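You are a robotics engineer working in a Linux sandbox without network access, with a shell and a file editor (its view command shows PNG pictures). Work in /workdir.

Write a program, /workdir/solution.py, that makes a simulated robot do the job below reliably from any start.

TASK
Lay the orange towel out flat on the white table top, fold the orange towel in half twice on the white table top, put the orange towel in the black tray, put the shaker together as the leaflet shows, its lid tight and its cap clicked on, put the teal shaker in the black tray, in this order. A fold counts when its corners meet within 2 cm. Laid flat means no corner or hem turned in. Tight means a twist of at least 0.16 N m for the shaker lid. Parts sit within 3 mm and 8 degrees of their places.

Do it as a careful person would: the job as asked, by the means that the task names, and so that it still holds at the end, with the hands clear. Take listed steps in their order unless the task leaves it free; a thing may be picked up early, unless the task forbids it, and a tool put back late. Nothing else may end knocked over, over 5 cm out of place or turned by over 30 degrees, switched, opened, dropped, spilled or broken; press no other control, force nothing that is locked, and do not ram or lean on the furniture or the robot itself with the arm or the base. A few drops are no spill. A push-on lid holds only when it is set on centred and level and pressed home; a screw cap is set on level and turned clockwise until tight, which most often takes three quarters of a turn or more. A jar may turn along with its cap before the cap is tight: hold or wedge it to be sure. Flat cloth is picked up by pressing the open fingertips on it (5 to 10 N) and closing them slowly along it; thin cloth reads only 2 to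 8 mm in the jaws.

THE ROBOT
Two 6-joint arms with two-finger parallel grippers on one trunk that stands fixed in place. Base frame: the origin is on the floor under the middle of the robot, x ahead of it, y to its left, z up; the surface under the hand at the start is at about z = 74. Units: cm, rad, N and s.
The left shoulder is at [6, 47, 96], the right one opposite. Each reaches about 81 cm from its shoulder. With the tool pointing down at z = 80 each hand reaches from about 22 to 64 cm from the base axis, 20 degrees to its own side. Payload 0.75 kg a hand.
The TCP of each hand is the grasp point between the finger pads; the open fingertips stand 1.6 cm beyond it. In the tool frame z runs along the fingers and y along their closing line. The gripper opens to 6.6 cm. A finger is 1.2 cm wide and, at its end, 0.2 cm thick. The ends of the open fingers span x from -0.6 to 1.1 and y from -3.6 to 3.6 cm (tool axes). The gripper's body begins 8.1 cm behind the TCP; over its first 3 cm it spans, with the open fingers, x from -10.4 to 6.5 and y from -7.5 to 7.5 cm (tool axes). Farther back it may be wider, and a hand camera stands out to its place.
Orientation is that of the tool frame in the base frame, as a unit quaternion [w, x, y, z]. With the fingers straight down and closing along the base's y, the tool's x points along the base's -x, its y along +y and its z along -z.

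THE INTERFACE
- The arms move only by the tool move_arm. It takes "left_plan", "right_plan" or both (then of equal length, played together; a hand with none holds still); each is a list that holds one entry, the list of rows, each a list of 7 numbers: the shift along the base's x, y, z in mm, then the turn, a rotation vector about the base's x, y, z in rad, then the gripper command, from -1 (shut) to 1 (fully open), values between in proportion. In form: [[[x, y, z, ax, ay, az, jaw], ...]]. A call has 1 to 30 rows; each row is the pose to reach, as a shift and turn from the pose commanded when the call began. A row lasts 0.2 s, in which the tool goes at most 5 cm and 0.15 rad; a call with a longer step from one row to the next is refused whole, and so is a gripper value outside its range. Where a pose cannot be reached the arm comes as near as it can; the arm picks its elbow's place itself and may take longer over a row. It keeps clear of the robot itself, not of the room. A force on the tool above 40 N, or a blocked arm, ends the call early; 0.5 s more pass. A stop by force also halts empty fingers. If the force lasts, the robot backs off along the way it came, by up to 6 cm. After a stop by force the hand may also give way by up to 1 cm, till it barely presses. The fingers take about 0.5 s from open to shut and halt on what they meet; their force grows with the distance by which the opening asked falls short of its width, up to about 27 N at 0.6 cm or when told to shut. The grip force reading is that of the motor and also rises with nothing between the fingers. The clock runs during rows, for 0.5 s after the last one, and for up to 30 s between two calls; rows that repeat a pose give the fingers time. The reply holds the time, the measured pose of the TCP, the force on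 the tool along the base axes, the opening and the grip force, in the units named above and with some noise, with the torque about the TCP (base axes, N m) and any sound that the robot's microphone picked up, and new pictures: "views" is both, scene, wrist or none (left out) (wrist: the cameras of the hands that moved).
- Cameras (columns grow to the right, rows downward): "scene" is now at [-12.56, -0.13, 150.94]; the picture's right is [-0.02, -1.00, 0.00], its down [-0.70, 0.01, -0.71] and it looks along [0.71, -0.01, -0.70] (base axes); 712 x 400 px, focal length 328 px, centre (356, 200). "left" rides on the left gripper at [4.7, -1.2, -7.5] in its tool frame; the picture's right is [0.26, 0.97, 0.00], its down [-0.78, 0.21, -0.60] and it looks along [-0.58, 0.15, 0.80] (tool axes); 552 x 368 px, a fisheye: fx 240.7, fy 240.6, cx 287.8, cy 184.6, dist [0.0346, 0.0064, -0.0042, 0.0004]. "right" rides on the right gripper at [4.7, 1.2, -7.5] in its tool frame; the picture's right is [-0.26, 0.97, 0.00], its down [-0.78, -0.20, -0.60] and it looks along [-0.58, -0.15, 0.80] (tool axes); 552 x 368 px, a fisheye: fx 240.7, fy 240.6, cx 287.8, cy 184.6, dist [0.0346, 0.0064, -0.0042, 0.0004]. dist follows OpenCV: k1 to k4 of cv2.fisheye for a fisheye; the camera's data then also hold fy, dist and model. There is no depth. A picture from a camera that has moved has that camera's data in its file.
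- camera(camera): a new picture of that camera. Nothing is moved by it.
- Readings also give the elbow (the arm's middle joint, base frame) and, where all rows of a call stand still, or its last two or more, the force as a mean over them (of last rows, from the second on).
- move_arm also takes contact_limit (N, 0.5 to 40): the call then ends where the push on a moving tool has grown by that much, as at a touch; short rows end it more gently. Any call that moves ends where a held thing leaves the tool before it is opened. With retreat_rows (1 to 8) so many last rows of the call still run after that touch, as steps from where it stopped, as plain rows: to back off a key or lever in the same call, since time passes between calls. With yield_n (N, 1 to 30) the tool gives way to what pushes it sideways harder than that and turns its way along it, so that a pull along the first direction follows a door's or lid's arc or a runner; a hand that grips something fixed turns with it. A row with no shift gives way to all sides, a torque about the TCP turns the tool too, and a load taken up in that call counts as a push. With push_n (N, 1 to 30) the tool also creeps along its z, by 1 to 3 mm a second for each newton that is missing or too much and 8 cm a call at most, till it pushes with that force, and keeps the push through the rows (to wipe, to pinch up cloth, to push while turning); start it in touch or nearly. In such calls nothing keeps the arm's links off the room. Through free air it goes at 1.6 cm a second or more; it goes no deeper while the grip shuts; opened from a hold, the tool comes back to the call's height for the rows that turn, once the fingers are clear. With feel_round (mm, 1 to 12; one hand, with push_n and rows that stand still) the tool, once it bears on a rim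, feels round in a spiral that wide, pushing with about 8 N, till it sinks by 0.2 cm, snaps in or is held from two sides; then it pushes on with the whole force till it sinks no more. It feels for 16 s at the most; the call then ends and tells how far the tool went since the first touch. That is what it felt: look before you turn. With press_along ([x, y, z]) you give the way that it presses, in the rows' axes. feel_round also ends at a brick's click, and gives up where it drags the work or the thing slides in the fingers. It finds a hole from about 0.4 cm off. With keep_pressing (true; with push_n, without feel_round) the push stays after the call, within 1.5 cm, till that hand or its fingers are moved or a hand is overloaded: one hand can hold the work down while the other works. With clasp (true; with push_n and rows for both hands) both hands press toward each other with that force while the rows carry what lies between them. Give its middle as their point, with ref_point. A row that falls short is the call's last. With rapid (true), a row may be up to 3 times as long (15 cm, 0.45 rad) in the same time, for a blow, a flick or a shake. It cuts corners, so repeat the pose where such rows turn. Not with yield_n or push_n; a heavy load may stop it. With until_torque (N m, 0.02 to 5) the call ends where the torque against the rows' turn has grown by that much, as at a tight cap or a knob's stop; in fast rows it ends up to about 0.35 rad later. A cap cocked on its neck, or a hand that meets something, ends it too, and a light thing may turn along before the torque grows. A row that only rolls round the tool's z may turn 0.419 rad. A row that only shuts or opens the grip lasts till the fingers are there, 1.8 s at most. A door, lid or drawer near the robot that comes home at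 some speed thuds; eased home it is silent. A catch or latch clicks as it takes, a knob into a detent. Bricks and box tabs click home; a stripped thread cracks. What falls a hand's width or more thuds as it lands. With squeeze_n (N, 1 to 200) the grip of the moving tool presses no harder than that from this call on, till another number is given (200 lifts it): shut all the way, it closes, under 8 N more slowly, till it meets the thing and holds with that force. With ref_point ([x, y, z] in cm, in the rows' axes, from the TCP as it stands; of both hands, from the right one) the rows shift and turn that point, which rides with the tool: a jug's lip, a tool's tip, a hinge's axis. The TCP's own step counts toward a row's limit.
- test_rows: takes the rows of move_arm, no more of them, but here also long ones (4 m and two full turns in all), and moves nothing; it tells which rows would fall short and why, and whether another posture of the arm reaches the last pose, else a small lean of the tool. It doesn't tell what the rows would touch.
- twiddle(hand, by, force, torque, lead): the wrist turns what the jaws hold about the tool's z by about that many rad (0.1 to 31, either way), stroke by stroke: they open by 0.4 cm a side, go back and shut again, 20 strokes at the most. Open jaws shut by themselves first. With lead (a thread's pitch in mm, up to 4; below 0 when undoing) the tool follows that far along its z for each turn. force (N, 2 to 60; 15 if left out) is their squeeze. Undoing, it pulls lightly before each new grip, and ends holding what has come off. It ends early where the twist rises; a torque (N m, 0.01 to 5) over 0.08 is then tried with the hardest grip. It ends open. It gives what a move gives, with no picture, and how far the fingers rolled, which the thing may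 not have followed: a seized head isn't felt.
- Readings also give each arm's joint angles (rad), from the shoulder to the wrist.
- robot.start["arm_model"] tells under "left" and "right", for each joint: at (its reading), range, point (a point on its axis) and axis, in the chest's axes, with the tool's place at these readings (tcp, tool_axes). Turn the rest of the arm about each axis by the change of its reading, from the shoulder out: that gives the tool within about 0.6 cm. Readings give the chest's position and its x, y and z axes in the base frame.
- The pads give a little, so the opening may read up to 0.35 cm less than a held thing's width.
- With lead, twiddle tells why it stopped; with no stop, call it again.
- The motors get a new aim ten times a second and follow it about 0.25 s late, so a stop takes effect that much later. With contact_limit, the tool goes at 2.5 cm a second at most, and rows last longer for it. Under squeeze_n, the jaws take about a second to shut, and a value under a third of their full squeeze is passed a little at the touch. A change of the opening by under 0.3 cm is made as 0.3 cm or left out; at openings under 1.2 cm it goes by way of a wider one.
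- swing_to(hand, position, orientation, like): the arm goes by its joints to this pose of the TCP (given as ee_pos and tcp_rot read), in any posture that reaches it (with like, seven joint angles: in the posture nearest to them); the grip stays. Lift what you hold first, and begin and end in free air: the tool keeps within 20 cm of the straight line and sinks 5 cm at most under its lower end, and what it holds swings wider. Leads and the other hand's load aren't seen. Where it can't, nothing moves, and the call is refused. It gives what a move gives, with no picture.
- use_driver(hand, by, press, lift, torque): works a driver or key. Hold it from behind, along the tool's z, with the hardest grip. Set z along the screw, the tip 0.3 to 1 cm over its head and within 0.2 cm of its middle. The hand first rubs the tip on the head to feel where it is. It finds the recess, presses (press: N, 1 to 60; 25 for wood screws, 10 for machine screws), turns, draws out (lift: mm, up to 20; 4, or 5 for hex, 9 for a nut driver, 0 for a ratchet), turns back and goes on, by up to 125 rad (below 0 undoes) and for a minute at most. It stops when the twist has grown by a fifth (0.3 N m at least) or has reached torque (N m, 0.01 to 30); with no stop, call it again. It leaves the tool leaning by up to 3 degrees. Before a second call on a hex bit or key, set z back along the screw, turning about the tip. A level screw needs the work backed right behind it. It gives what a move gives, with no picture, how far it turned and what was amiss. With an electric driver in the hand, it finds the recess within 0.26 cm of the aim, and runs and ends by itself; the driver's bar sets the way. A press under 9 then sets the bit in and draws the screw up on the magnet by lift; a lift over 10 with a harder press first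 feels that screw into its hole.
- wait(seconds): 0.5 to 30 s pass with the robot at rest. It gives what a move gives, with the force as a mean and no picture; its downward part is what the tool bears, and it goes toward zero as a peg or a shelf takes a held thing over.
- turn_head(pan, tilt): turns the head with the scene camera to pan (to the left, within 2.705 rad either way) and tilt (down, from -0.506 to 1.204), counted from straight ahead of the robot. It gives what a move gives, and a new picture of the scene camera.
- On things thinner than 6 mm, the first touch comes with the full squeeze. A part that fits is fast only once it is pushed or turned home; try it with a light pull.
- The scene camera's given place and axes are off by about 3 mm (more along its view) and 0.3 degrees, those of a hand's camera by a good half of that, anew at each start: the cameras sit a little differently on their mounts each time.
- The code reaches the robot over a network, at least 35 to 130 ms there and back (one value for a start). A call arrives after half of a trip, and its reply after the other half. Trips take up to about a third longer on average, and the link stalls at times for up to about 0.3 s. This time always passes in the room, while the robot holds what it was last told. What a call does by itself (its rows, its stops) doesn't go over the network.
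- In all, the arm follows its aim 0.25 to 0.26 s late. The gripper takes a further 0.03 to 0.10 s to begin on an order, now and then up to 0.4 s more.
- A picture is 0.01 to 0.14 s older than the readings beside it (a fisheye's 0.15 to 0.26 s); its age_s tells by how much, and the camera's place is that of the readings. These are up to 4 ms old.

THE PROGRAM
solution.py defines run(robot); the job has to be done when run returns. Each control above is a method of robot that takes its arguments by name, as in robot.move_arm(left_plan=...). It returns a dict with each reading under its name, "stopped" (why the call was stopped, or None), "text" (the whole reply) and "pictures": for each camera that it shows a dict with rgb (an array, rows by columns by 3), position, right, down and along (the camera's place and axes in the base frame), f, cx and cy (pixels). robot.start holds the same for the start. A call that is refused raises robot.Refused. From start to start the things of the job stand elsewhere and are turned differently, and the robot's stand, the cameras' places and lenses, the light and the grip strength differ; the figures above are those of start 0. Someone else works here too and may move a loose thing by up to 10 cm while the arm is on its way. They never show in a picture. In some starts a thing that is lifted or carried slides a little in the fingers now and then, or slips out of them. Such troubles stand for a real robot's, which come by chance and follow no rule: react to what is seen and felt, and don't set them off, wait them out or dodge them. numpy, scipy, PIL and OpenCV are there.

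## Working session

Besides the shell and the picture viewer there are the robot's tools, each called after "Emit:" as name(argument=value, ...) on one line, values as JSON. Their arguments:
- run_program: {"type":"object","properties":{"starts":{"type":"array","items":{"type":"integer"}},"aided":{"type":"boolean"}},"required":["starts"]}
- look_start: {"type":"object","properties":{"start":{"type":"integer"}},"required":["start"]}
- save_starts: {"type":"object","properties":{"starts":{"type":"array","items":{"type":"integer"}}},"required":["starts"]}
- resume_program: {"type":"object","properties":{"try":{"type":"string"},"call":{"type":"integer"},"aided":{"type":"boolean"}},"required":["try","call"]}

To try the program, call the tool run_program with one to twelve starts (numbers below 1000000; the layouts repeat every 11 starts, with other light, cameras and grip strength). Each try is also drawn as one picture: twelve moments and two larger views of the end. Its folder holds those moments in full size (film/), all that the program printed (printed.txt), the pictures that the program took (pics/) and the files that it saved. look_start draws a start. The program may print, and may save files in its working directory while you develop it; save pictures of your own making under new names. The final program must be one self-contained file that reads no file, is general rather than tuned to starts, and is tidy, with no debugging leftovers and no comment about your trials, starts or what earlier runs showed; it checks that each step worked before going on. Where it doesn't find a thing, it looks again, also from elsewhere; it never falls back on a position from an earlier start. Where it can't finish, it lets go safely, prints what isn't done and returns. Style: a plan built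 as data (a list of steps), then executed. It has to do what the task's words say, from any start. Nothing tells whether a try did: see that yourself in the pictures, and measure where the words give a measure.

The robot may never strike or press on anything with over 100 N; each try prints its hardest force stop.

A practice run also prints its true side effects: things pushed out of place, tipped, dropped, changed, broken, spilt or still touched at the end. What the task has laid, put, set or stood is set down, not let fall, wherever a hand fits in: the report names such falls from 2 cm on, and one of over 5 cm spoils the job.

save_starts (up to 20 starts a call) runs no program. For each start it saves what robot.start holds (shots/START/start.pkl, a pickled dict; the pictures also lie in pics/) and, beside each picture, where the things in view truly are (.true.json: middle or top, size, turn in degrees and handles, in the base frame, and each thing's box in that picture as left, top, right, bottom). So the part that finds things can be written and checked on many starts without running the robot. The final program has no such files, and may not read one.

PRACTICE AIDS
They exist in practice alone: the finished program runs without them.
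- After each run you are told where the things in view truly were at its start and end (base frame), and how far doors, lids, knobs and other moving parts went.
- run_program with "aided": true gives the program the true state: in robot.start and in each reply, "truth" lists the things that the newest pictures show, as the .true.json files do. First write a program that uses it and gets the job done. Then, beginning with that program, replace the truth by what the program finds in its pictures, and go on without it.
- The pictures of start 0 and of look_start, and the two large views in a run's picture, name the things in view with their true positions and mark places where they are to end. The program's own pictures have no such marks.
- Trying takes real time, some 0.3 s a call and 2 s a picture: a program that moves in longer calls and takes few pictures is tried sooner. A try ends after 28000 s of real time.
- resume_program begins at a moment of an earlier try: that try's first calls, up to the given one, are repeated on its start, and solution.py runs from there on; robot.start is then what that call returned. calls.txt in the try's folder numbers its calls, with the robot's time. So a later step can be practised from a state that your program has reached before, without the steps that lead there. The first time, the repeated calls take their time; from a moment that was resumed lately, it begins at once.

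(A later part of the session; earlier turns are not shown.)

```bash
cd /workdir; ls -d */059_* 059_* 2>/dev/null | head -20; cat tmp/h1.py; cat dev/lib.py | head -60
```

```text
runs/059_start58
runs/059_start59
runs/059_start60
runs/059_start61
runs/059_start62
runs/059_start63
runs/059_start64
runs/059_start65
runs/059_start66
runs/059_start67
runs/059_start68
runs/059_start69
exec(open('/workdir/dev/lib.py').read())
import sys,os
run,lo,hi,cam,cols,sc=sys.argv[1],int(sys.argv[2]),int(sys.argv[3]),sys.argv[4],int(sys.argv[5]),float(sys.argv[6])
ims=[]
for f in sorted(glob.glob('/workdir/runs/%s/pics/*.png'%run),key=lambda f:int(os.path.basename(f).split('_')[0])):
    n,c=os.path.basename(f)[:-4].split('_')[:2]
    if lo<=int(n)<=hi and c[0] in cam:
        im=cv2.imread(f)[:,:,::-1]
        if c=='scene': im=im[60:330,140:600]
        im=cv2.resize(im,None,fx=sc,fy=sc,interpolation=cv2.INTER_AREA).copy(); cv2.putText(im,n+c[0],(2,14),0,.5,(255,0,0),1); ims.append(im)
save('h1.png',mosaic(ims,cols)); print(len(ims))
import glob,pickle,json,time,numpy as np
np.set_printoptions(precision=2, suppress=True, linewidth=170)
exec(''.join(open(f).read() for f in sorted(glob.glob('/workdir/src/*.py'))))
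def load(f):
    d=pickle.load(open(f,'rb')); v=View(d['picture'],d['p'],d['R'],d.get('hand')); v.extra=d; return v
def shot(n,cam='scene'):
    s=pickle.load(open(f'/workdir/shots/{n}/start.pkl','rb')); v=View(s['pictures'][cam])
    T={t['name']:t for t in json.load(open(f'/workdir/shots/{n}/pics/000_{cam}.true.json'))['things']}
    return v,T
def save(name,im): cv2.imwrite('/workdir/tmp/'+name,im[:,:,::-1] if im.ndim==3 else im)
def mosaic(ims,cols):
    H=max(i.shape[0] for i in ims);W=max(i.shape[1] for i in ims); rows=(len(ims)+cols-1)//cols
    M=np.zeros((rows*H,cols*W,3),np.uint8)
    for k,i in enumerate(ims): M[k//cols*H:k//cols*H+i.shape[0],k%cols*W:k%cols*W+i.shape[1]]=i if i.ndim==3 else i[...,None]
    return M
PAL=np.array([(255,255,255),(150,150,150),(255,0,255),(0,0,0),(255,230,0),(255,110,0),(0,160,160),(0,0,200)],np.uint8)
def draw(im,v,part,foot,axes=np.eye(3),col=(255,0,0),z=1):
    m=part.mask(v,foot,axes,np.zeros(2,int),np.array(v.rgb.shape[1::-1]),z)
    cs,_=cv2.findContours(m,cv2.RETR_LIST,cv2.CHAIN_APPROX_NONE); cv2.drawContours(im,cs,-1,col,1); return im
NAMES={'teal shaker':BOTTLE,'whisk ball':BALL,'carry ring':RING,'yellow strainer':STRAINER,'shaker lid':LID,'spout cap':CAP}
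def true_foot(t):
    c=at(t['centre'],t['foot_top_z'][0])
    return c-1.2*heading(t['yaw']) if t['name']=='carry ring' else c
class _Unp(pickle.Unpickler):
    def persistent_load(s, n): return globals()[n]
def ck(path): return _Unp(open('/workdir/runs/'+path,'rb')).load()[0]
def pic(path):
    d=json.load(open(path[:-4]+'.json')); d=dict(d.get('camera',d)); d['rgb']=cv2.imread(path)[:,:,::-1].copy(); return d
def calviews(run,name='room'):
    """The 17 calibration views of a run, calibrated."""
    job=ck('%s/ck_%s.pkl'%(run,name)); rig=job.rig; views=[]; P='/workdir/runs/%s/pics/'%run
    for arm in rig.arms:
        fs=sorted(glob.glob(P+'*_%s.png'%arm.side)); p0=pic(fs[0]); 
        for f in fs[1:9]:
            d=pic(f); Rc=camera_axes(d); s=arm.sign
            mount=np.array([[0.26*s,0.97,0],[-0.78,0.21*s,-0.6],[-0.58,0.15*s,0.8]]).T; mount=Rotation.from_matrix(mount).as_matrix()
            R=Rc@mount.T; p=np.array(d['position'])-R@[4.7,-1.2*s,-7.5]
            o,sh=arm.offsets,arm.shift; arm.offsets,arm.shift=np.zeros(6),np.zeros(3); q=arm.solve(p,R); arm.offsets,arm.shift=o,sh
            views.append(arm.view(d,q))
    views.append(rig.scene(pic(sorted(glob.glob(P+'*scene.png'))[1])))
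    return job,views
```

```bash
cd /workdir; for s in 58 59 60 61 63 69; do echo "== $s"; cat runs/059_start$s/printed.txt | cut -c1-150 | uniq -c; done; ls runs/059_start61; sed -n 1,5p runs/059_start61/calls.txt; cat src/c_see.py | sed -n 60,232p
```

```text
== 58
      1 done: find the table, the tray and the parts
     12 trouble: the hand cannot get at the cap
      1 not done: clear a stretch of the table
      1 not done: lay the towel out flat
      1 not done: fold the towel lengthwise
      1 not done: fold the towel crosswise
      1 not done: put the towel in the tray
      1 not done: stand the bottle within reach of both hands
      1 not done: put the ball in its place
      1 not done: put the ring in its place
      1 not done: put the strainer in its place
      1 not done: put the lid in its place
      1 not done: screw the lid tight
      1 not done: put the cap in its place
      1 not done: put the shaker in the tray
== 59
      1 done: find the table, the tray and the parts
      1 done: clear a stretch of the table
      1 trouble: a hand with the towel did not get to its place
      1 trouble: the towel slipped from the fingers
      1 done: lay the towel out flat
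      1 done: fold the towel lengthwise
      1 done: fold the towel crosswise
      1 done: put the towel in the tray
      1 done: stand the bottle within reach of both hands
      1 done: put the ball in its place
      1 done: put the ring in its place
      1 done: put the strainer in its place
      1 done: put the lid in its place
      1 done: screw the lid tight
      1 trouble: the cap does not click
      3 trouble: the right hand does not get hold of the bottle
      1 not done: put the cap in its place
      1 not done: put the shaker in the tray
== 60
      1 done: find the table, the tray and the parts
      1 done: clear a stretch of the table
      1 done: lay the towel out flat
      1 done: fold the towel lengthwise
      1 done: fold the towel crosswise
      1 done: put the towel in the tray
      1 done: stand the bottle within reach of both hands
      1 done: put the ball in its place
      1 done: put the ring in its place
      1 done: put the strainer in its place
      1 done: put the lid in its place
      1 done: screw the lid tight
      1 done: put the cap in its place
      1 done: put the shaker in the tray
== 61
      1 done: find the table, the tray and the parts
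      1 done: clear a stretch of the table
      1 done: lay the towel out flat
      1 done: fold the towel lengthwise
      1 done: fold the towel crosswise
      1 done: put the towel in the tray
      1 done: stand the bottle within reach of both hands
      1 done: put the ball in its place
      1 done: put the ring in its place
      1 done: put the strainer in its place
      1 done: put the lid in its place
      1 done: screw the lid tight
      1 done: put the cap in its place
      1 done: put the shaker in the tray
== 63
      1 done: find the table, the tray and the parts
      1 done: clear a stretch of the table
      1 done: lay the towel out flat
      1 done: fold the towel lengthwise
      1 done: clear a stretch of the table
      1 done: lay the towel out flat
      1 done: fold the towel lengthwise
      1 done: fold the towel crosswise
      1 done: put the towel in the tray
      1 done: stand the bottle within reach of both hands
      1 done: put the ball in its place
      1 done: put the ring in its place
      1 done: put the strainer in its place
      1 done: put the lid in its place
      1 done: screw the lid tight
      1 done: put the cap in its place
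      1 done: put the shaker in the tray
== 69
      1 done: find the table, the tray and the parts
      1 done: clear a stretch of the table
      1 done: lay the towel out flat
      1 done: fold the towel lengthwise
      1 done: clear a stretch of the table
      1 trouble: the towel slipped from the fingers
      1 done: lay the towel out flat
      1 done: clear a stretch of the table
      1 trouble: no opposite corners of the towel came to hand
      2 trouble: the hands do not hold a long hem
      1 not done: lay the towel out flat
      1 not done: fold the towel lengthwise
      1 not done: fold the towel crosswise
      1 not done: put the towel in the tray
      1 not done: stand the bottle within reach of both hands
      1 not done: put the ball in its place
      1 not done: put the ring in its place
      1 not done: put the strainer in its place
      1 not done: put the lid in its place
      1 not done: screw the lid tight
      1 not done: put the cap in its place
      1 not done: put the shaker in the tray
calls.txt
film
film.png
pics
printed.txt
solution.py
1 3.8 s move_arm
2 5.1 s turn_head
3 8.2 s move_arm
4 8.3 s camera
5 12.2 s move_arm

class Part:
    """A part of the shaker: a solid of revolution, given by (radius, height) from its foot."""

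    CIRCLE = np.array([heading(a) for a in range(0, 360, 9)])

    def __init__(self, name, colour, profile, width, tips, hole=0.0):
        self.name, self.colour, self.hole = name, colour, hole
        self.width, self.tips = width, tips       # where it is gripped: how wide, and how far up
        self.profile = np.array(profile, float)
        self.radius, self.height = self.profile.max(0)
        self.extent = self.radius + (2.4 if hole else 0.0)      # the ring has an eye on its side

    def outlines(self, view, foot, axes, profile):
        circles = profile[:, :1, None] * self.CIRCLE + profile[:, 1:, None] * UP
        return view.project(foot + circles @ axes.T)

    def mask(self, view, foot, axes, corner, size, zoom, grow=0.0):
        def in_crop(profile):
            return (self.outlines(view, foot, axes, profile) - corner + 0.5) * zoom - 0.5

        middle = np.array([0.0, self.height / 2])
        profile = self.profile + grow * np.sign(self.profile - middle) * [1, 0.7]
        image = paint(np.zeros((size[1] * zoom, size[0] * zoom), np.uint8), in_crop(profile))
        if self.hole and not grow:
            ends = in_crop(np.array([(self.hole, 0.0), (self.hole, self.height)]))
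            image[paint(0 * image, ends[[0, 0]]) & paint(0 * image, ends[[1, 1]]) > 0] = 0
        return image

    def evidence(self, view):
        """+1 where the part's colour is seen, -1 where it surely is not, 0 where it may be hidden."""
        vote = np.zeros(8, np.float32)
        vote[[WHITE, ORANGE] if self.colour == TEAL else [WHITE, GREY, WIRE, ORANGE]] = -1
        vote[self.colour] = 1
        return vote[labelled(view)]

    def crop(self, view, foot, axes, margin):
        outline = self.outlines(view, foot, axes, self.profile).reshape(-1, 2)
        pad = 2 + margin * view.focal[0] / norm(foot + self.height * axes[:, 2] - view.p)
        corner = np.clip(outline.min(0) - pad, 0, view.rgb.shape[1::-1]).astype(int)
        size = np.clip(outline.max(0) + pad, 0, view.rgb.shape[1::-1]).astype(int) - corner
        if size.min() < 3:
            return None
        return corner, size, self.evidence(view)[corner[1]:corner[1] + size[1], corner[0]:corner[0] + size[0]]

    def fit(self, view, foot, axes=np.eye(3), free=np.eye(6)[:2], reach=1.0, fine=0.02):
        """Shift and tilt the part along the `free` twists until its outline covers its colour."""
        crop = self.crop(view, foot, axes, reach + 0.3)
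        if crop is None:
            return foot, axes
        corner, size, evidence = crop
        zoom = int(np.clip(260 // size.max(), 2, 6))
        evidence = cv2.resize(evidence, None, fx=zoom, fy=zoom)

        def pose(x):
            twist = x @ free
            return foot + twist[:3], expm(twist[3:]) @ axes

        def cover(x):
            return cv2.sumElems(evidence * self.mask(view, *pose(x), corner, size, zoom))[0]

        x, step = np.zeros(len(free)), reach / 2
        best = cover(x)
        ways = [s * w for w in np.eye(len(free)) for s in (1, -1)]
        while step > fine:
            trials = [x + step * way for way in ways if abs(x + step * way).max() <= reach]
            covers = [cover(trial) for trial in trials]
            if max(covers) > best:
                x, best = trials[int(np.argmax(covers))], max(covers)
            else:
                step /= 2
        return pose(x)

    def match(self, view, foot, axes=np.eye(3)):
        """How well the part explains the picture there (1 at best), and how much of it is in sight."""
        crop = self.crop(view, foot, axes, 1.2)
        if crop is None:
            return 0.0, 0.0
        corner, size, evidence = crop
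        evidence = cv2.resize(evidence, None, fx=2, fy=2, interpolation=cv2.INTER_NEAREST)
        inside = self.mask(view, foot, axes, corner, size, 2) > 0
        around = (self.mask(view, foot, axes, corner, size, 2, grow=0.9) > 0) & ~inside
        hits, misses = (evidence[inside] > 0).sum(), (evidence[inside] < 0).sum()
        whole = cv2.contourArea(cv2.convexHull(
            self.outlines(view, foot, axes, self.profile).reshape(-1, 2).astype(np.float32)))
        shown = cv2.contourArea(cv2.convexHull(np.argwhere(inside))) / 4 / whole if inside.any() else 0.0
        return (hits / max(hits + misses + (evidence[around] > 0).sum(), 1),
                min(shown, 1.0) * (hits + misses) / max(inside.sum(), 1))

    def likely(self, views, grid, allowed):
        """A few places on the table where the views show a patch of the part's colour and size."""
        radius, level = self.profile[np.argmax(self.profile[:, 0] + 0.1 * self.profile[:, 1])]
        level = min(level, self.height - 0.4)
        span = np.arange(-int((radius + 2) / grid.step), int((radius + 2) / grid.step) + 1) * grid.step
        r = np.hypot(span[:, None], span)
        inside = (r < radius + 0.05) & (r > self.hole - 0.15)
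        around = (r < self.hole - 0.9) | (r > radius + 0.9) & (r < radius + 2)
        kernel = inside / inside.sum() - 0.8 * around / around.sum()
        score = sum(cv2.filter2D(grid.seen(view, np.maximum(self.evidence(view), 0), TABLE + level), -1, kernel)
                    for view in views) * allowed
        peaks = np.argwhere((score == ndimage.maximum_filter(score, int(3 / grid.step))) & (score > 0.12))
        return [grid.points[i, j] for i, j in sorted(peaks, key=lambda k: -score[tuple(k)])[:4]]

    def clearness(self, view, foot):
        match, sight = self.match(view, foot)
        return match * sight ** 2 / norm(view.p - foot)

    def find(self, views, grid, allowed):
        """Where the part stands on the table, or None."""
        found = []
        for foot in self.likely(views, grid, allowed):
            best = max(views, key=lambda view: self.clearness(view, foot))
            foot = self.fit(best, foot, reach=2.0 if self.height > 5 else 1.0)[0]
            matches, sights = np.array([self.match(view, foot) for view in views]).T
            weights = sights ** 2 / np.array([norm(view.p - foot) for view in views])
            if sights.max() > 0.55:
                found.append((matches @ weights / weights.sum(), foot))
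        score, foot = max(found, key=lambda f: f[0], default=(0.0, None))
        return foot if score > 0.44 else None


class Grid:
    """Cells on the table top, rows along x and columns along y."""

    def __init__(self, xs, ys, step):
        self.step = step
        self.points = np.stack(np.meshgrid(np.arange(*xs, step), np.arange(*ys, step), TABLE, indexing="ij"),
                               -1)[:, :, 0]

    @classmethod
    def around(cls, point, reach, step=0.2):
        return cls((point[0] - reach, point[0] + reach), (point[1] - reach, point[1] + reach), step)

    def seen(self, view, image, z=TABLE):
        return view.sample(image.astype(np.float32), view.project(self.points + (z - TABLE) * UP))

    def place(self, cells):
        """The table points of (column, row) pairs, as OpenCV lists them."""
        cells = np.asarray(cells, float)
        return self.points[0, 0] + self.step * np.stack([cells[..., 1], cells[..., 0], 0 * cells[..., 0]], -1)

    def value(self, image, points):
        cells = np.round((np.asarray(points)[..., :2] - self.points[0, 0, :2]) / self.step).astype(int)
        cells = np.clip(cells, 0, np.array(image.shape) - 1)
        return image[cells[..., 0], cells[..., 1]]


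def ring_eye(view, foot):
    """The bearing of the ring's eye from its middle."""
    yellow = (labelled(view) == YELLOW).astype(np.float32)
    bearings = np.arange(-180, 180, 1.5)
    eyes = foot + 0.4 * UP + np.array([4.1 * heading(b) + 1.05 * Part.CIRCLE for b in bearings])
    cover = view.sample(yellow, view.project(eyes)).mean(1)
    return float(bearings[np.argmax(ndimage.gaussian_filter1d(cover, 2.0, mode="wrap"))])


def largest(mask):
    count, parts, stats, _ = cv2.connectedComponentsWithStats(mask.astype(np.uint8), connectivity=4)
    return parts == 1 + np.argmax(stats[1:, cv2.CC_STAT_AREA]) if count > 1 else mask > 1


BOTTLE = Part("bottle", TEAL, [(2.6, 0), (2.85, 0.4), (2.85, 6), (2.85, 12.6), (2.56, 12.7), (2.56, 15)],
              width=5.04, tips=13.1)
BALL = Part("ball", WIRE, [(0.8, 0), (1.6, 0.8), (1.9, 1.8), (1.6, 2.8), (0.8, 3.6)], width=3.7, tips=1.1)
RING = Part("ring", YELLOW, [(2.95, 0), (2.95, 0.8)], width=5.9, tips=0.12, hole=2.68)
STRAINER = Part("strainer", YELLOW, [(2.1, 0), (2.1, 0.8), (2.55, 0.8), (2.55, 1.0), (0.55, 1.0), (0.55, 2.2)],
                width=1.1, tips=1.1)
LID = Part("lid", BLACK, [(2.96, 0), (2.92, 2.0), (2.5, 2.8), (1.8, 3.35), (1.05, 3.65), (1.05, 4.7)],
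           width=2.1, tips=3.75)
CAP = Part("cap", YELLOW, [(1.42, 0), (1.42, 1.6)], width=2.85, tips=0.45)
# On the bottle the strainer and the ring below it show as one yellow shape.
COLLAR = Part("strainer", YELLOW, [(2.95, 0), (2.95, 0.8), (2.55, 2.25), (2.55, 2.45)], width=5.9, tips=0.0)
PARTS = (BOTTLE, BALL, RING, STRAINER, LID, CAP)
```

```bash
cd /workdir; for s in 61 63 66; do echo == $s; ls runs/059_start$s/pics/*.png | xargs -n1 basename | sed 's/.png//' | sort -n | tail -60 | tr '\n' ' '; echo; done
```

```text
== 61
395_scene 403_scene 406_right 409_scene 410_scene 412_left 417_left 432_left 435_scene 437_left 439_left 449_left 452_left 463_left 466_left 482_left 485_scene 486_scene 491_right 495_right 497_right 502_left 504_left 507_left 509_left 521_left 523_left 547_left 549_left 553_left 558_left 566_left 568_left 582_left 593_left 595_left 598_left 601_left 609_left 611_left 632_left 634_left 639_left 645_left 647_left 656_left 658_left 678_left 693_left 695_left 743_left 745_left 747_left 751_left 760_left 762_left 782_left 790_scene 793_scene 802_scene 
== 63
576_right 583_scene 586_scene 588_scene 594_scene 597_right 610_scene 613_right 616_scene 618_right 624_scene 632_scene 640_scene 643_right 646_scene 647_scene 649_left 652_left 666_left 669_scene 670_scene 676_right 678_right 680_right 685_left 687_left 690_left 694_left 704_left 706_left 721_left 723_left 726_left 731_left 739_left 741_left 750_left 760_left 762_left 765_left 767_left 776_left 778_left 793_left 796_left 801_left 809_left 811_left 832_left 834_left 879_left 881_left 883_left 887_left 895_left 897_left 928_left 935_scene 938_scene 947_scene 
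== 66
651_right 657_scene 665_scene 673_scene 676_right 689_scene 692_right 705_scene 708_right 711_scene 712_scene 714_left 719_left 734_left 737_scene 739_left 742_left 757_left 760_scene 761_scene 766_right 768_right 771_right 779_left 781_left 784_left 786_left 796_left 798_left 813_left 815_left 818_left 823_left 831_left 833_left 843_left 852_left 862_left 864_left 867_left 870_left 879_left 881_left 896_left 899_left 903_left 911_left 913_left 928_left 930_left 977_left 979_left 981_left 985_left 993_left 995_left 1015_left 1024_scene 1027_scene 1036_scene 
```

```bash
cd /workdir; python3 tmp/h1.py 059_start61 486 802 lr 7 0.5; cp tmp/h1.png tmp/h1a.png; ls start0/pics; grep -rn "75.5\|78.5" src/
```

```text
39
000_left.json
000_left.png
000_right.json
000_right.png
000_scene.json
000_scene.png
src/h_shaker.py:72:                job.eye = print_bearing(view, foot) + 75.5
```

View /workdir/tmp/h1a.png

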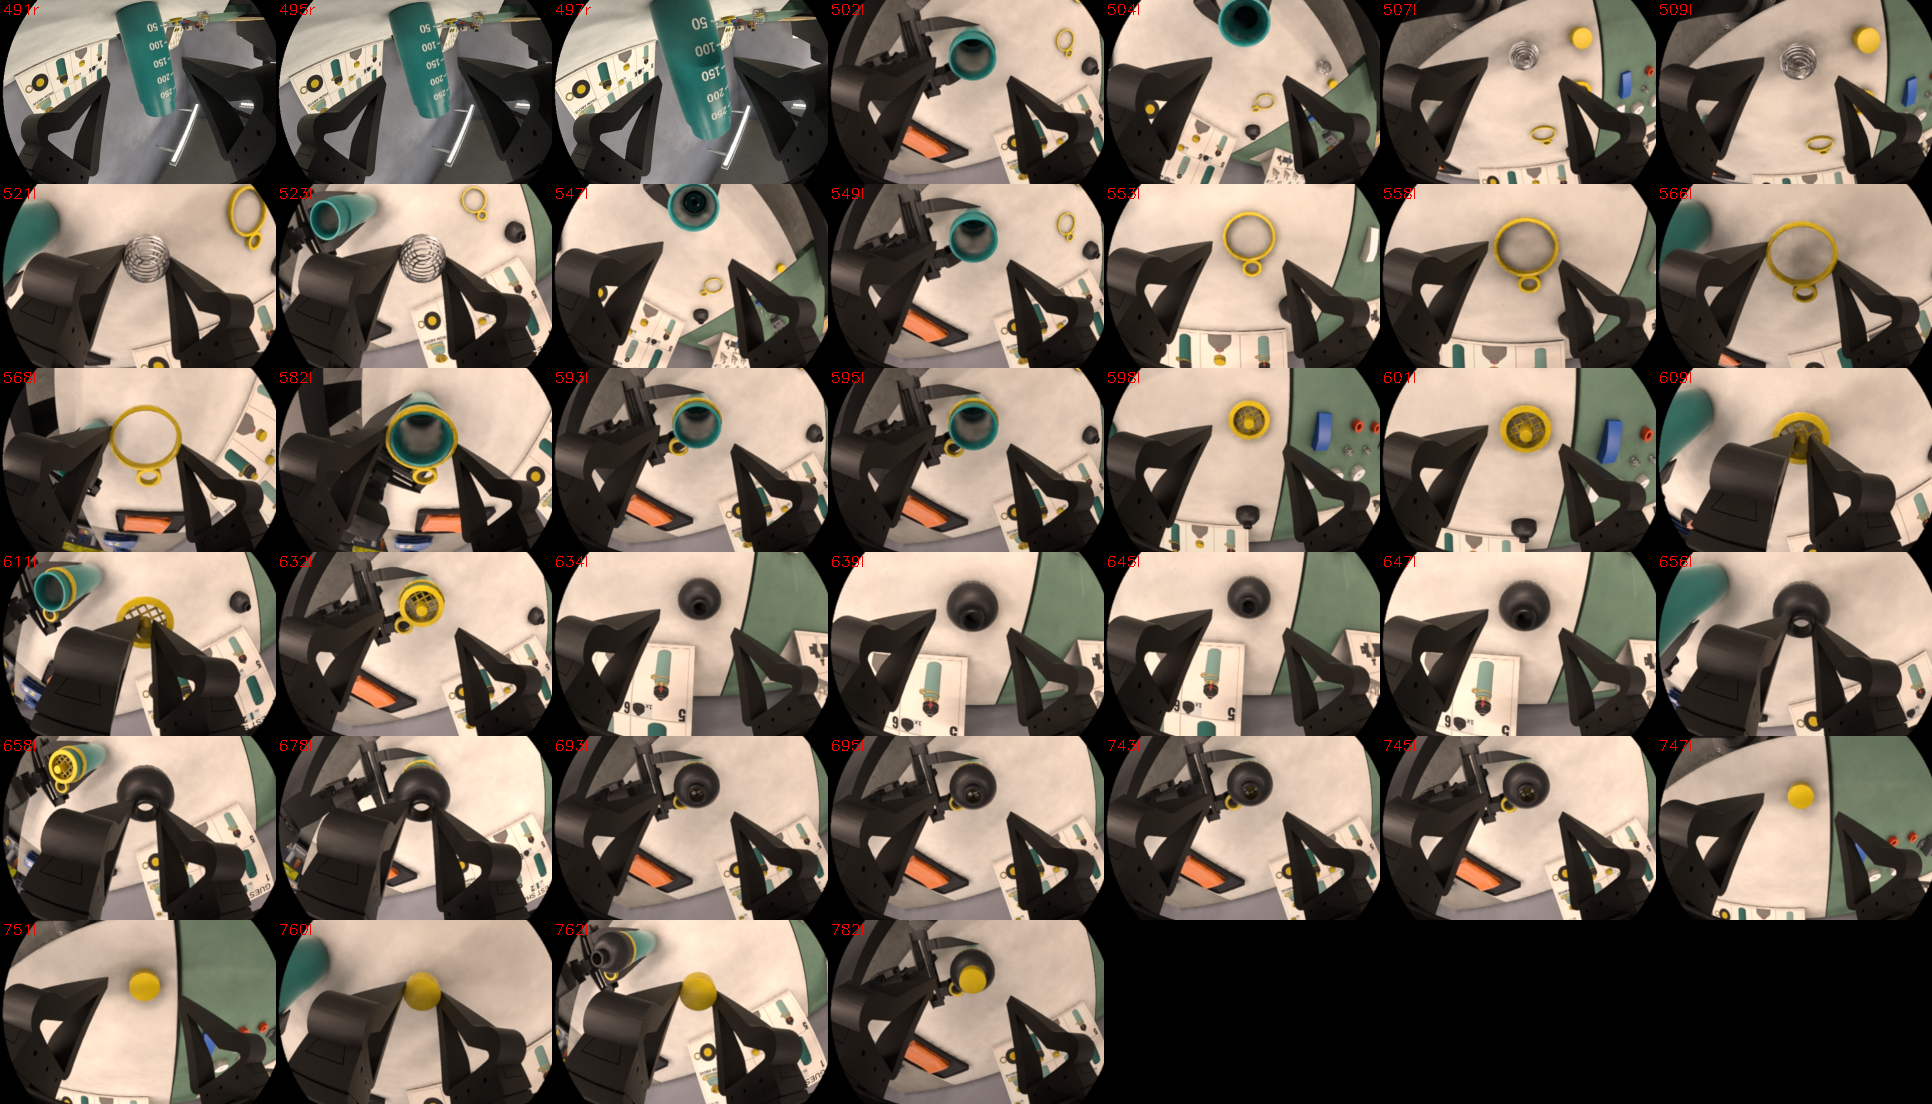

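```bash
cd /workdir; cat src/b_rig.py | sed -n 1,140p; sed -n 1,60p src/c_see.py
```

```text
class Arm:
    """One arm: its readings, its calibration and the friction in its joints."""

    BAND = np.array([4.0, 12.0, 8.5, 2.0, 2.4, 4.5]) * 1e-3    # dead band of each joint
    SAG = np.array([0.0, 42.0, 35.0, 0.0, 0.0, 0.0]) * 1e-3    # droop per metre of lever
    WEIGHT = 18.0                                              # the load that this droop stands for

    def __init__(self, side, start):
        self.side = side
        self.sign = 1.0 if side == "left" else -1.0
        self.kin = Kinematics(start["arm_model"][side], np.array(start["chest position"]))
        self.offsets, self.shift = np.zeros(6), np.zeros(3)
        self.read(start)
        self.aim = self.q + self.sag(self.q)
        self.jaw = 1.0
        picture = start["pictures"][side]
        p, R = self.pose()
        self.camera_p, self.camera_R = R.T @ (picture["position"] - p), R.T @ camera_axes(picture)

    def read(self, reply):
        self.q = np.array(reply[self.side + "_joint angles"])[self.kin.used]
        self.opening = reply[self.side + "_opening"]

    def sag(self, q):
        return self.SAG * self.kin.levers(q)

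    def pose(self, q=None):
        p, R, _ = self.kin.forward((self.q if q is None else q) + self.offsets)
        return p + self.shift, R

    @property
    def p(self):
        return self.pose()[0]

    @property
    def R(self):
        return self.pose()[1]

    def solve(self, p, R, q=None):
        if q is None:
            away = p - self.kin.shoulder
            q = np.array([-self.sign * np.arctan2(away[1], away[0]), 0.3, 1.3, 0.0, 1.3, 0.0])
            R0 = self.kin.forward(q)[1]
            q[5] = self.kin.forward(q)[2][3:, 5] @ logm(R @ R0.T)
        return self.kin.inverse(p - self.shift, R, q, self.offsets)

    def outward(self, p):
        return bearing(p[:2] - self.kin.shoulder[:2])

    def reaches(self, p, R, spare=1.0):
        """Whether the arm gets there with this much to spare, clear of the trunk and without a straight wrist."""
        p = np.asarray(p, float)
        beyond = spare * unit(p - self.kin.shoulder)
        q = self.solve(p + beyond, R)
        if q is None or q[4] < 0.22:
            return False
        read_p, read_R, _ = self.kin.forward(q)
        wrist = read_p - beyond - 8.4 * read_R[:, 2]
        return wrist[0] > 25.2 or wrist[2] > 93.5

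    def reaching(self, point, R):
        """The pose that has the fingertips at this point: these axes, or leant otherwise as the reach asks."""
        lean, axis = np.degrees(np.arccos(np.clip(-R[2, 2], -1, 1))), np.cross(UP, R[:, 2])
        upright, outward = turn(axis, lean) @ R, heading(self.outward(point) - 90)
        for leant in itertools.chain((turn(axis, less) @ R for less in np.arange(0, lean, 3)),
                                     (turn(outward, more) @ upright for more in np.r_[0:91:3, -3:-22:-3])):
            if self.reaches(point - leant @ TIPS, leant):
                return point - leant @ TIPS, leant
        raise Trouble(f"the {self.side} hand cannot reach {np.round(point)}")

    def touching(self, point, yaw=None, lean=0.0, toward=0.0):
        """The pose that has the fingertips at this point, leant toward a bearing as far as the reach allows."""
        return self.reaching(point, tool(self.outward(point) if yaw is None else yaw, lean, toward))

    @property
    def tips(self):
        return self.p + self.R @ TIPS

    @property
    def holding(self):
        return self.jaw < -0.9 and self.opening > 0.1

    def bearing_down(self, force):
        """The joint command that makes the tool press straight down from where it is."""
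        return self.q + self.sag(self.q) - self.SAG * self.kin.forward(self.q)[2][2] / 100 * force / self.WEIGHT

    def view(self, picture, q=None):
        p, R = self.pose(q)
        opening = self.opening if q is None else FULL_OPENING
        return View(picture, p + R @ self.camera_p, R @ self.camera_R, (p, R, opening))

    def route(self, poses):
        """From here through these poses: in straight lines, or by the joints where the arm cannot follow those."""
        route, q = [self.pose()], self.q
        for p, R in poses:
            p, end = np.asarray(p, float), q
            for pose in glide([route[-1], (p, R)], 12):
                end = None if end is None else self.solve(*pose, end)
            if end is None:
                end = next((way for way in (self.solve(p, R), self.solve(p, R, q)) if way is not None), None)
                if end is None:
                    raise Trouble(f"the {self.side} hand cannot reach {np.round(p)}")
                route += [self.pose(q + share * (end - q)) for share in np.arange(1, 10) / 10]
            route.append((p, R))
            q = end
        return route

    def aims(self, path):
        """Joint commands that make the tool follow the path in spite of droop and friction."""
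        q, rest = self.q, self.q
        slack = np.clip((self.aim - q - self.sag(q)) / self.BAND, -1, 1)
        aims = []
        for p, R, _ in path:
            q = self.solve(p, R, q)
            if q is None:
                raise Trouble(f"the {self.side} hand cannot reach {np.round(p)}")
            moves = abs(q - rest) > 0.0008
            slack, rest = np.where(moves, np.sign(q - rest), slack), np.where(moves, q, rest)
            aims.append(rest + self.sag(rest) + self.BAND * slack)
        return aims

    def rows(self, aims, jaws):
        p0, R0, _ = self.kin.forward(self.aim)
        poses = [self.kin.forward(aim) for aim in aims]
        return [[float(v) for v in np.r_[10 * (p - p0), logm(R @ R0.T), jaw]]
                for (p, R, _), jaw in zip(poses, jaws)]

    def loosen(self):
        """In free air the command lies within the dead band of the reading."""
        rest = self.q + self.sag(self.q)
        self.aim = rest + np.clip(self.aim - rest, -self.BAND, self.BAND)


def jaw_for(opening):
    return float(np.clip(2 * opening / FULL_OPENING - 1, -1, 1))


def rows_needed(poses, speed):


# ---------------------------------------------------------------- seeing

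WHITE, GREY, WIRE, BLACK, YELLOW, ORANGE, TEAL, HIDDEN = range(8)


def disc(radius):
    return cv2.getStructuringElement(cv2.MORPH_ELLIPSE, (2 * int(round(radius)) + 1,) * 2)


def colours(view):
    """A label for each pixel, judged against the white of the table."""
    rgb = cv2.GaussianBlur(view.rgb.astype(np.float32), (0, 0), 0.6)
    light = rgb.mean(2)
    plain = np.ptp(rgb, axis=2) <= 0.3 * rgb.max(2)
    bright = plain & (light >= 0.75 * np.percentile(light[plain], 98))
    r, g, b = np.moveaxis(rgb / np.median(rgb[bright], axis=0), 2, 0)
    top, low = np.maximum(np.maximum(r, g), b), np.minimum(np.minimum(r, g), b)
    labels = np.where((low > 0.62) & (top - low < 0.2 * top), WHITE, GREY).astype(np.uint8)
    thin = cv2.morphologyEx(low, cv2.MORPH_BLACKHAT, disc(7)) > 0.09
    wire = cv2.morphologyEx((thin & (top - low < 0.12)).astype(np.uint8), cv2.MORPH_CLOSE, disc(3))
    labels[wire > 0] = WIRE
    dark = (top < 0.5) & (top - low < 0.11)
    labels[cv2.morphologyEx(dark.astype(np.uint8), cv2.MORPH_OPEN, disc(3)) > 0] = BLACK
    warm = (r - b > 0.33 * r) & (r - b > 0.1) & (r > 0.9 * g)
    labels[warm] = np.where(g - b > 0.64 * (r - b), YELLOW, ORANGE)[warm]
    labels[(g - r > 0.32 * g) & (g - r > 0.045) & (abs(b - g) < 0.2 * g)] = TEAL
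    if view.fisheye:
        rows, columns = np.indices(labels.shape)
        labels[np.hypot(columns - view.centre[0], rows - view.centre[1]) > 1.08 * view.focal[0]] = HIDDEN
    return labels


def paint(image, outlines, value=1):
    """Fill the solid that runs through these projected cross-sections."""
    fixed = np.round(np.clip(outlines, -3000, 3000) * 16).astype(np.int32)
    for a, b in zip(fixed, fixed[1:]):
        cv2.fillConvexPoly(image, cv2.convexHull(np.vstack([a, b])), value, cv2.LINE_8, 4)
    return image


def finger_sections(opening):
    """Cross-sections that enclose each finger, in the tool frame."""
    shape = ((1.75, 0.7, 0.5), (0.0, 1.1, 1.3), (-2.0, 1.6, 2.6), (-4.0, 2.2, 5.0), (-6.0, 2.6, 6.0))
    return [np.array([[(PAD + x, side * (opening / 2 + y), z) for x in (-half, 0, half) for y in (-0.2, depth)]
                      for z, half, depth in shape]) for side in (-1, 1)]


def labelled(view):
    """The colour labels of a view, with the hand's own fingers marked as hiding things."""
    if view.labels is None:
        view.labels = colours(view)
        if view.hand is not None:
            p, R, opening = view.hand
            for sections in finger_sections(opening):
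                paint(view.labels, view.project(p + sections @ R.T), HIDDEN)
    return view.labels
```

```bash
cd /workdir; sed -n 140,410p src/b_rig.py
```

```text
def rows_needed(poses, speed):
    length = sum(norm(b[0] - a[0]) for a, b in zip(poses, poses[1:]))
    angle = sum(norm(logm(b[1] @ a[1].T)) for a, b in zip(poses, poses[1:]))
    return int(np.ceil(1.25 * max(length / (0.2 * speed), angle / 0.1, 0.7)))


def glide(poses, count):
    """`count` poses along the polyline through these, easing in and out."""
    spans = [max(norm(b[0] - a[0]), 25 * norm(logm(b[1] @ a[1].T)), 1e-6)
             for a, b in zip(poses, poses[1:])]
    marks = np.r_[0, np.cumsum(spans)] / sum(spans)
    t = (np.arange(count) + 0.5) / count
    pace = np.minimum(1, np.minimum(t, 1 - t) / 0.18 + 0.05)
    out = []
    for s in np.cumsum(pace) / pace.sum():
        k = min(np.searchsorted(marks, s) - 1, len(spans) - 1)
        u = (s - marks[k]) / (marks[k + 1] - marks[k])
        (p0, R0), (p1, R1) = poses[k], poses[k + 1]
        out.append((p0 + u * (p1 - p0), expm(u * logm(R1 @ R0.T)) @ R0))
    return out


class Rig:
    """The robot, moved in calibrated coordinates."""

    def __init__(self, robot):
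        self.robot = robot
        self.left, self.right = Arm("left", robot.start), Arm("right", robot.start)
        self.arms = (self.left, self.right)
        self.scene_shift, self.scene_turn = np.zeros(3), np.eye(3)
        self.reply = robot.start
        self.heard = ""

    def other(self, arm):
        return self.right if arm is self.left else self.left

    def call(self, name, **arguments):
        try:
            self.reply = getattr(self.robot, name)(**arguments)
        except self.robot.Refused as refusal:
            raise Trouble(f"{name} was refused: {refusal}")
        for arm in self.arms:
            arm.read(self.reply)
        self.heard += str(self.reply.get("heard") or "")
        return self.reply

    def send(self, commands, free=True, **options):
        """Play joint commands, {arm: (aims, jaws)}; tell whether all rows ran."""
        count = max(len(aims) for aims, _ in commands.values())
        for first in range(0, count, 30):
            steps = range(first, min(first + 30, count))
            parts = {arm: ([aims[min(k, len(aims) - 1)] for k in steps],
                           [jaws[min(k, len(jaws) - 1)] for k in steps])
                     for arm, (aims, jaws) in commands.items()}
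            plans = {arm.side + "_plan": [arm.rows(*part)] for arm, part in parts.items()}
            reply = self.call("move_arm", **plans, **options)
            stopped = reply["stopped"] or "robot's body" in reply["text"]
            for arm, (aims, jaws) in parts.items():
                arm.aim = arm.q + arm.sag(arm.q) if stopped else aims[-1]
                arm.jaw = jaws[-1]
            if stopped:
                return False
        for arm in commands:
            if free:
                arm.loosen()
        return True

    def follow(self, routes, speed=12.0, opening=None, hold=1, free=True, **options):
        """Move the hands together, each through its list of (position, axes)."""
        routes = {arm: arm.route(poses) for arm, poses in routes.items()}
        count = max(rows_needed(poses, speed) for poses in routes.values())
        for _ in range(4):
            commands = {}
            for arm, poses in routes.items():
                jaw = arm.jaw if opening is None else jaw_for(opening)
                path = [(p, R, jaw) for p, R in glide(poses, count)]
                path += path[-1:] * hold
                commands[arm] = (arm.aims(path), [jaw] * len(path))
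            if all(self.steps_fit(arm, aims) for arm, (aims, _) in commands.items()):
                break
            count = int(count * 1.4) + 1
        return self.send(commands, free, **options)

    @staticmethod
    def steps_fit(arm, aims):
        poses = [arm.kin.forward(aim) for aim in [arm.aim] + aims]
        return all(norm(b[0] - a[0]) < 4.8 and norm(logm(b[1] @ a[1].T)) < 0.145
                   for a, b in zip(poses, poses[1:]))

    def move(self, arm, p=None, R=None, **options):
        pose = (arm.p if p is None else p, arm.R if R is None else R)
        return self.follow({arm: [pose]}, **options)

    def settle(self, arm, p, R, within=0.08, **options):
        """Move there and correct until the readings agree."""
        for _ in range(4):
            if not self.move(arm, p, R, **options):
                return False
            if norm(arm.p - p) < within and norm(logm(arm.R @ R.T)) < 0.012:
                break
        return True

    def creep(self, arm, p, R):
        """A short, exact step: each joint keeps the lead that it needed on the step before."""
        goal = arm.solve(p, R, arm.q)
        if goal is None:
            raise Trouble(f"the {arm.side} hand cannot reach {np.round(p)}")
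        lack, lead = goal - arm.q, arm.aim - arm.q - arm.sag(arm.q)
        way = np.sign(lack) * (abs(lack) > 0.0007)
        lead = np.where(way == 0, 0.7 * lead, way * np.clip(way * lead, 0.7 * arm.BAND, 1.4 * arm.BAND))
        return self.steer(arm, goal + arm.sag(goal) + lead, 2 + int(2 * norm(p - arm.p)))

    def sink(self, arm, p, R, lag=0.45):
        """Creep straight down to a pose; tell whether nothing held the hand up."""
        for z in np.linspace(arm.p[2], p[2], 2 + int(abs(arm.p[2] - p[2]) / 0.7))[1:]:
            if not self.creep(arm, at(p, z), R) or arm.p[2] > z + lag:
                return False
        if norm(arm.p - p) > 0.15:
            self.creep(arm, p, R)
        return norm(arm.p - p) < 0.35

    def swing(self, arm, p, R):
        """Go there by the joints, which may take the wrist through its straight position."""
        q = arm.solve(p, R)
        if q is None:
            raise Trouble(f"the {arm.side} hand cannot reach {np.round(p)}")
        aim, like = q + arm.sag(q), np.zeros(7)
        like[arm.kin.used] = aim
        p, R, _ = arm.kin.forward(aim)
        self.call("swing_to", hand=arm.side, position=p.tolist(), like=like.tolist(),
                  orientation=np.roll(Rotation.from_matrix(R).as_quat(), 1).tolist())
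        arm.aim = aim
        arm.loosen()

    def steer(self, arm, aim, rows, **options):
        """Change the joint command evenly, over so many rows."""
        aims = list(np.linspace(arm.aim, aim, rows + 1)[1:]) + [aim]
        return self.send({arm: (aims, [arm.jaw] * len(aims))}, free=False, **options)

    def grip(self, arms, opening, rows=1, **options):
        """Change only the opening, over so many rows."""
        commands = {}
        for arm in arms:
            jaws = np.linspace(arm.jaw, jaw_for(opening), rows + 1)[1:]
            commands[arm] = ([arm.aim] * (rows + 2), list(jaws))
        return self.send(commands, free=False, **options)

    def picture(self, camera):
        return self.robot.camera(camera=camera)["pictures"][camera]

    def look(self, arm):
        return arm.view(self.picture(arm.side))

    def scene(self, picture=None):
        picture = picture or self.picture("scene")
        return View(picture, picture["position"] + self.scene_shift,
                    self.scene_turn @ camera_axes(picture))


# ---------------------------------------------------------------- calibration

TABLE = 74.0              # the calibrated frame is tied to the table top by touch


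def features(view):
    grey = cv2.cvtColor(view.rgb, cv2.COLOR_RGB2GRAY)
    dark = (grey < 0.3 * np.percentile(grey, 90)).astype(np.uint8)
    robot_body = cv2.morphologyEx(dark, cv2.MORPH_OPEN, np.ones((21 if view.fisheye else 13,) * 2))
    sift = cv2.SIFT_create(contrastThreshold=0.015)
    points, codes = sift.detectAndCompute(grey, 1 - cv2.dilate(robot_body, np.ones((9, 9))))
    if len(points) < 2:
        return np.zeros((0, 3)), np.zeros((0, 128))
    pixels = np.array([point.pt for point in points]) - 0.25
    return view.own_rays(pixels), np.sqrt(codes / codes.sum(1, keepdims=True))


def match_views(views):
    """Pairs of rays, in camera axes, that two pictures have to the same spot."""
    found = [features(view) for view in views]
    pairs = []
    for i, j in itertools.combinations(range(len(views)), 2):
        (rays_i, codes_i), (rays_j, codes_j) = found[i], found[j]
        if min(len(rays_i), len(rays_j)) < 2:
            continue
        a, b = rays_i @ views[i].R.T, rays_j @ views[j].R.T
        spots = views[i].p + a * (TABLE + 3 - views[i].p[2]) / np.minimum(a[:, 2:], -0.05)
        near = unit(spots - views[j].p) @ b.T > np.cos(np.radians(22))
        likeness = np.where(near, codes_i @ codes_j.T, 0)
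        best = likeness.argmax(1)
        second, first = np.sqrt(np.maximum(2 - 2 * np.sort(likeness, 1)[:, -2:], 0)).T
        mutual = likeness.argmax(0)[best] == np.arange(len(a))
        for k in np.nonzero(mutual & (first < 0.75 * second) & (first < 0.49))[0]:
            pairs.append((i, j, rays_i[k], rays_j[best[k]]))
    return [np.array(column) for column in zip(*pairs)]


def fingertips(arm, pictures):
    """The sharp corners of the open fingers: (place in the tool frame, pixel)."""
    light = np.max([p["rgb"].mean(2) / np.percentile(p["rgb"], 90) for p in pictures], 0).astype(np.float32)
    view = View(pictures[0], arm.camera_p, arm.camera_R)
    steps = np.arange(-13, 13, 0.2)
    for side in (-1, 1):
        corner = np.array([0.83, side * 3.35, TIP])
        guess = view.project(corner)
        way = unit(guess - view.project(corner + [-0.6, side * 0.15, -0.8]))
        grid = guess + np.stack(np.meshgrid(steps, steps), -1)
        patch = view.sample(light, grid)
        dark = grid[patch < np.percentile(patch, [3, 80]).mean()]
        yield corner, dark[dark @ way > (dark @ way).max() - 0.5].mean(0)


class Calibration:
    """Joint offsets and camera mounts, from what the cameras see in common and from touches."""

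    HAND = np.r_[np.radians([1.5, 1, 1, 3, 3, 3]), [0.3] * 3, np.radians([0.2] * 3), [0.12] * 3]
    SPREAD = np.r_[HAND, HAND, np.radians([0.3] * 3), [0.3] * 3]

    def __init__(self, rig, shots, scene_picture):
        self.rig, self.shots, self.scene_picture = rig, shots, scene_picture
        self.mounts = [(arm.camera_p, arm.camera_R) for arm in rig.arms]
        self.touches = []
        self.tips = []
        for arm in rig.arms:
            own = [picture for owner, _, picture in shots if owner is arm]
            self.tips += [(arm, own[0], corner, pixel) for corner, pixel in fingertips(arm, own)]
        self.x = np.zeros(len(self.SPREAD))
        self.pairs = match_views(self.views())
        if not self.pairs:
            raise Trouble("the cameras see nothing in common")

    def views(self):
        return [arm.view(picture, q) for arm, q, picture in self.shots] + [self.rig.scene(self.scene_picture)]

    def adopt(self, x):
        x = x * self.SPREAD
        for arm, (p, R), own in zip(self.rig.arms, self.mounts, x[:30].reshape(2, 15)):
            arm.offsets, arm.shift = own[:6], own[6:9]
            arm.camera_R, arm.camera_p = expm(own[9:12]) @ R, p + own[12:]
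        self.rig.scene_turn, self.rig.scene_shift = expm(x[30:33]), x[33:]

    def misses(self, x):
        """By how many pixels each pair of rays fails to meet."""
        self.adopt(x)
        views = self.views()
        places, axes = np.array([v.p for v in views]), np.array([v.R for v in views])
        i, j, a, b = self.pairs
        a, b = np.einsum("nij,nj->ni", axes[i], a), np.einsum("nij,nj->ni", axes[j], b)
        base = unit(places[j] - places[i])
        na, nb = np.cross(base, a), np.cross(base, b)
        return 240 * (na * b).sum(1) / np.sqrt((na ** 2).sum(1) + (nb ** 2).sum(1) + 1e-9)

    def fit(self, scales):
        def residuals(x):
            seen = self.misses(x) * weights
            felt = [(lowest_tip(*arm.pose(q), 0.0) - TABLE) / 0.03 for arm, q in self.touches]
            tips = [View(picture, arm.camera_p, arm.camera_R).project(corner) - pixel
                    for arm, picture, corner, pixel in self.tips]
            return np.r_[seen, felt, np.ravel(tips) / 0.6, x]

        for scale in scales:
            weights = 1 / (1 + (self.misses(self.x) / scale) ** 2) / max(scale, 1.5)
            self.x = least_squares(residuals, self.x, max_nfev=3).x
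        good = abs(self.misses(self.x)) < 1.2
        owners = np.array([arm.side for arm, _, _ in self.shots] + ["scene"])
        return {side: int((good & ((owners[self.pairs[0]] == side) | (owners[self.pairs[1]] == side))).sum())
                for side in ("left", "right", "scene")}


def lowest_tip(p, R, opening):
    """The height of the lowest corner of the fingertips."""
    return p[2] + TIP * R[2, 2] + min(0.83 * R[2, 0], -0.3 * R[2, 0]) - (opening / 2 + 0.2) * abs(R[2, 1])
```

Emit:
save_starts(starts=[58,59,60,61,62,63,64,65,66,67,68,69])

```text
shots/58: start.pkl, pics/000_scene.true.json, pics/000_right.true.json, pics/000_left.true.json
shots/59: start.pkl, pics/000_scene.true.json, pics/000_right.true.json, pics/000_left.true.json
shots/60: start.pkl, pics/000_scene.true.json, pics/000_right.true.json, pics/000_left.true.json
shots/61: start.pkl, pics/000_scene.true.json, pics/000_right.true.json, pics/000_left.true.json
shots/62: start.pkl, pics/000_scene.true.json, pics/000_right.true.json, pics/000_left.true.json
shots/63: start.pkl, pics/000_scene.true.json, pics/000_right.true.json, pics/000_left.true.json
shots/64: start.pkl, pics/000_scene.true.json, pics/000_right.true.json, pics/000_left.true.json
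shots/65: start.pkl, pics/000_scene.true.json, pics/000_right.true.json, pics/000_left.true.json
shots/66: start.pkl, pics/000_scene.true.json, pics/000_right.true.json, pics/000_left.true.json
shots/67: start.pkl, pics/000_scene.true.json, pics/000_right.true.json, pics/000_left.true.json
shots/68: start.pkl, pics/000_scene.true.json, pics/000_right.true.json, pics/000_left.true.json
shots/69: start.pkl, pics/000_scene.true.json, pics/000_right.true.json, pics/000_left.true.json
```

```bash
cd /workdir; nproc; cat runs/059_start61/pics/495_right.json | head -c 900; echo; cat src/a_core.py | sed -n 75,162p
```

```text
2
{"position": [26.45, -7.26, 77.6], "right": [-0.8597, 0.4705, 0.1988], "down": [-0.048, -0.462, 0.8856], "along": [0.5085, 0.7517, 0.4199], "f": 240.7, "cx": 287.8, "cy": 184.6, "fy": 240.6, "dist": [0.0346, 0.0064, -0.0042, 0.0004], "model": "fisheye", "age_s": 0.211}
class View:
    """A picture together with the pose and the lens of its camera."""

    def __init__(self, picture, position=None, axes=None, hand=None):
        self.picture, self.hand, self.labels = picture, hand, None
        self.rgb = np.ascontiguousarray(picture["rgb"], np.uint8)
        self.p = np.array(picture["position"], float) if position is None else position
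        self.R = camera_axes(picture) if axes is None else axes
        self.focal = np.array([picture["f"], picture.get("fy", picture["f"])], float)
        self.centre = np.array([picture["cx"], picture["cy"]], float) - 0.5
        self.fisheye = picture.get("model") == "fisheye"
        self.dist = np.array(picture["dist"], float) if self.fisheye else None

    def _bend(self, angle):
        return angle * np.polyval(np.r_[self.dist[::-1], 1.0], angle ** 2)

    def project(self, points):
        q = (np.asarray(points, float) - self.p) @ self.R
        if not self.fisheye:
            return q[..., :2] / np.maximum(q[..., 2:], 1e-6) * self.focal + self.centre
        r = np.maximum(np.hypot(q[..., 0], q[..., 1]), 1e-9)
        scale = self._bend(np.minimum(np.arctan2(r, q[..., 2]), 1.7)) / r
        return q[..., :2] * scale[..., None] * self.focal + self.centre

    def own_rays(self, pixels):
        xy = (np.asarray(pixels, float) - self.centre) / self.focal
        if not self.fisheye:
            return unit(np.concatenate([xy, np.ones_like(xy[..., :1])], -1))
        r = np.maximum(np.linalg.norm(xy, axis=-1, keepdims=True), 1e-9)
        angles = np.linspace(0, 1.6, 400)
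        angle = np.interp(r, self._bend(angles), angles)
        return np.concatenate([xy / r * np.sin(angle), np.cos(angle)], -1)

    def sample(self, image, pixels):
        grid = np.asarray(pixels, np.float32).reshape(-1, pixels.shape[-2], 2)
        out = cv2.remap(image, grid, None, cv2.INTER_LINEAR, borderMode=cv2.BORDER_CONSTANT)
        return out.reshape(pixels.shape[:-1] + image.shape[2:])


def camera_axes(picture):
    axes = np.array([picture["right"], picture["down"], picture["along"]], float).T
    return Rotation.from_matrix(axes).as_matrix()


# ---------------------------------------------------------------- arms

class Kinematics:
    """The arm as its motors read it."""

    def __init__(self, model, chest):
        self.used = [i for i, a in enumerate(model["axis"]) if norm(a) > 0.5]
        self.zero = np.array(model["at"])[self.used]
        self.points = np.array(model["point"])[self.used] + chest
        self.axes = unit(np.array(model["axis"])[self.used])
        self.tcp = np.array(model["tcp"]) + chest
        self.R = Rotation.from_matrix(np.array(model["tool_axes"]).T).as_matrix()
        self.low, self.high = (np.array(model["range"])[self.used] + [0.02, -0.02]).T
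        self.low[2] = 0.48        # the elbow stays short of stretched
        self.shoulder = self.points[1]

    def forward(self, q):
        R, t, axes, points = np.eye(3), np.zeros(3), [], []
        for axis, point, angle in zip(self.axes, self.points, q - self.zero):
            axes.append(R @ axis)
            points.append(R @ point + t)
            Q = expm(axis * angle)
            t, R = t + R @ (point - Q @ point), R @ Q
        p, axes = R @ self.tcp + t, np.array(axes)
        return p, R @ self.R, np.vstack([np.cross(axes, p - np.array(points)).T, axes.T])

    def inverse(self, p, R, q, offsets):
        """Joint angles near q that give this pose, or None."""
        for _ in range(50):
            p1, R1, J = self.forward(q + offsets)
            miss = np.r_[p - p1, 20 * logm(R @ R1.T)]
            if norm(miss) < 0.005:
                return q
            J[3:] *= 20
            step = J.T @ np.linalg.solve(J @ J.T + 0.5 * np.eye(6), miss)
            before, q = q, np.clip(q + step * min(1, 0.3 / max(abs(step).max(), 1e-9)), self.low, self.high)
            if norm(q - before) < 0.001 * min(norm(miss), 1):
                break
        return q if norm(miss) < 0.1 else None

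    def levers(self, q):
        """How far the hand's weight hangs out from each joint, in m."""
        _, R, J = self.forward(q)
        return (J[:3] + np.cross(J[3:].T, -12 * R[:, 2] - 2 * R[:, 0]).T)[2] / 100
```

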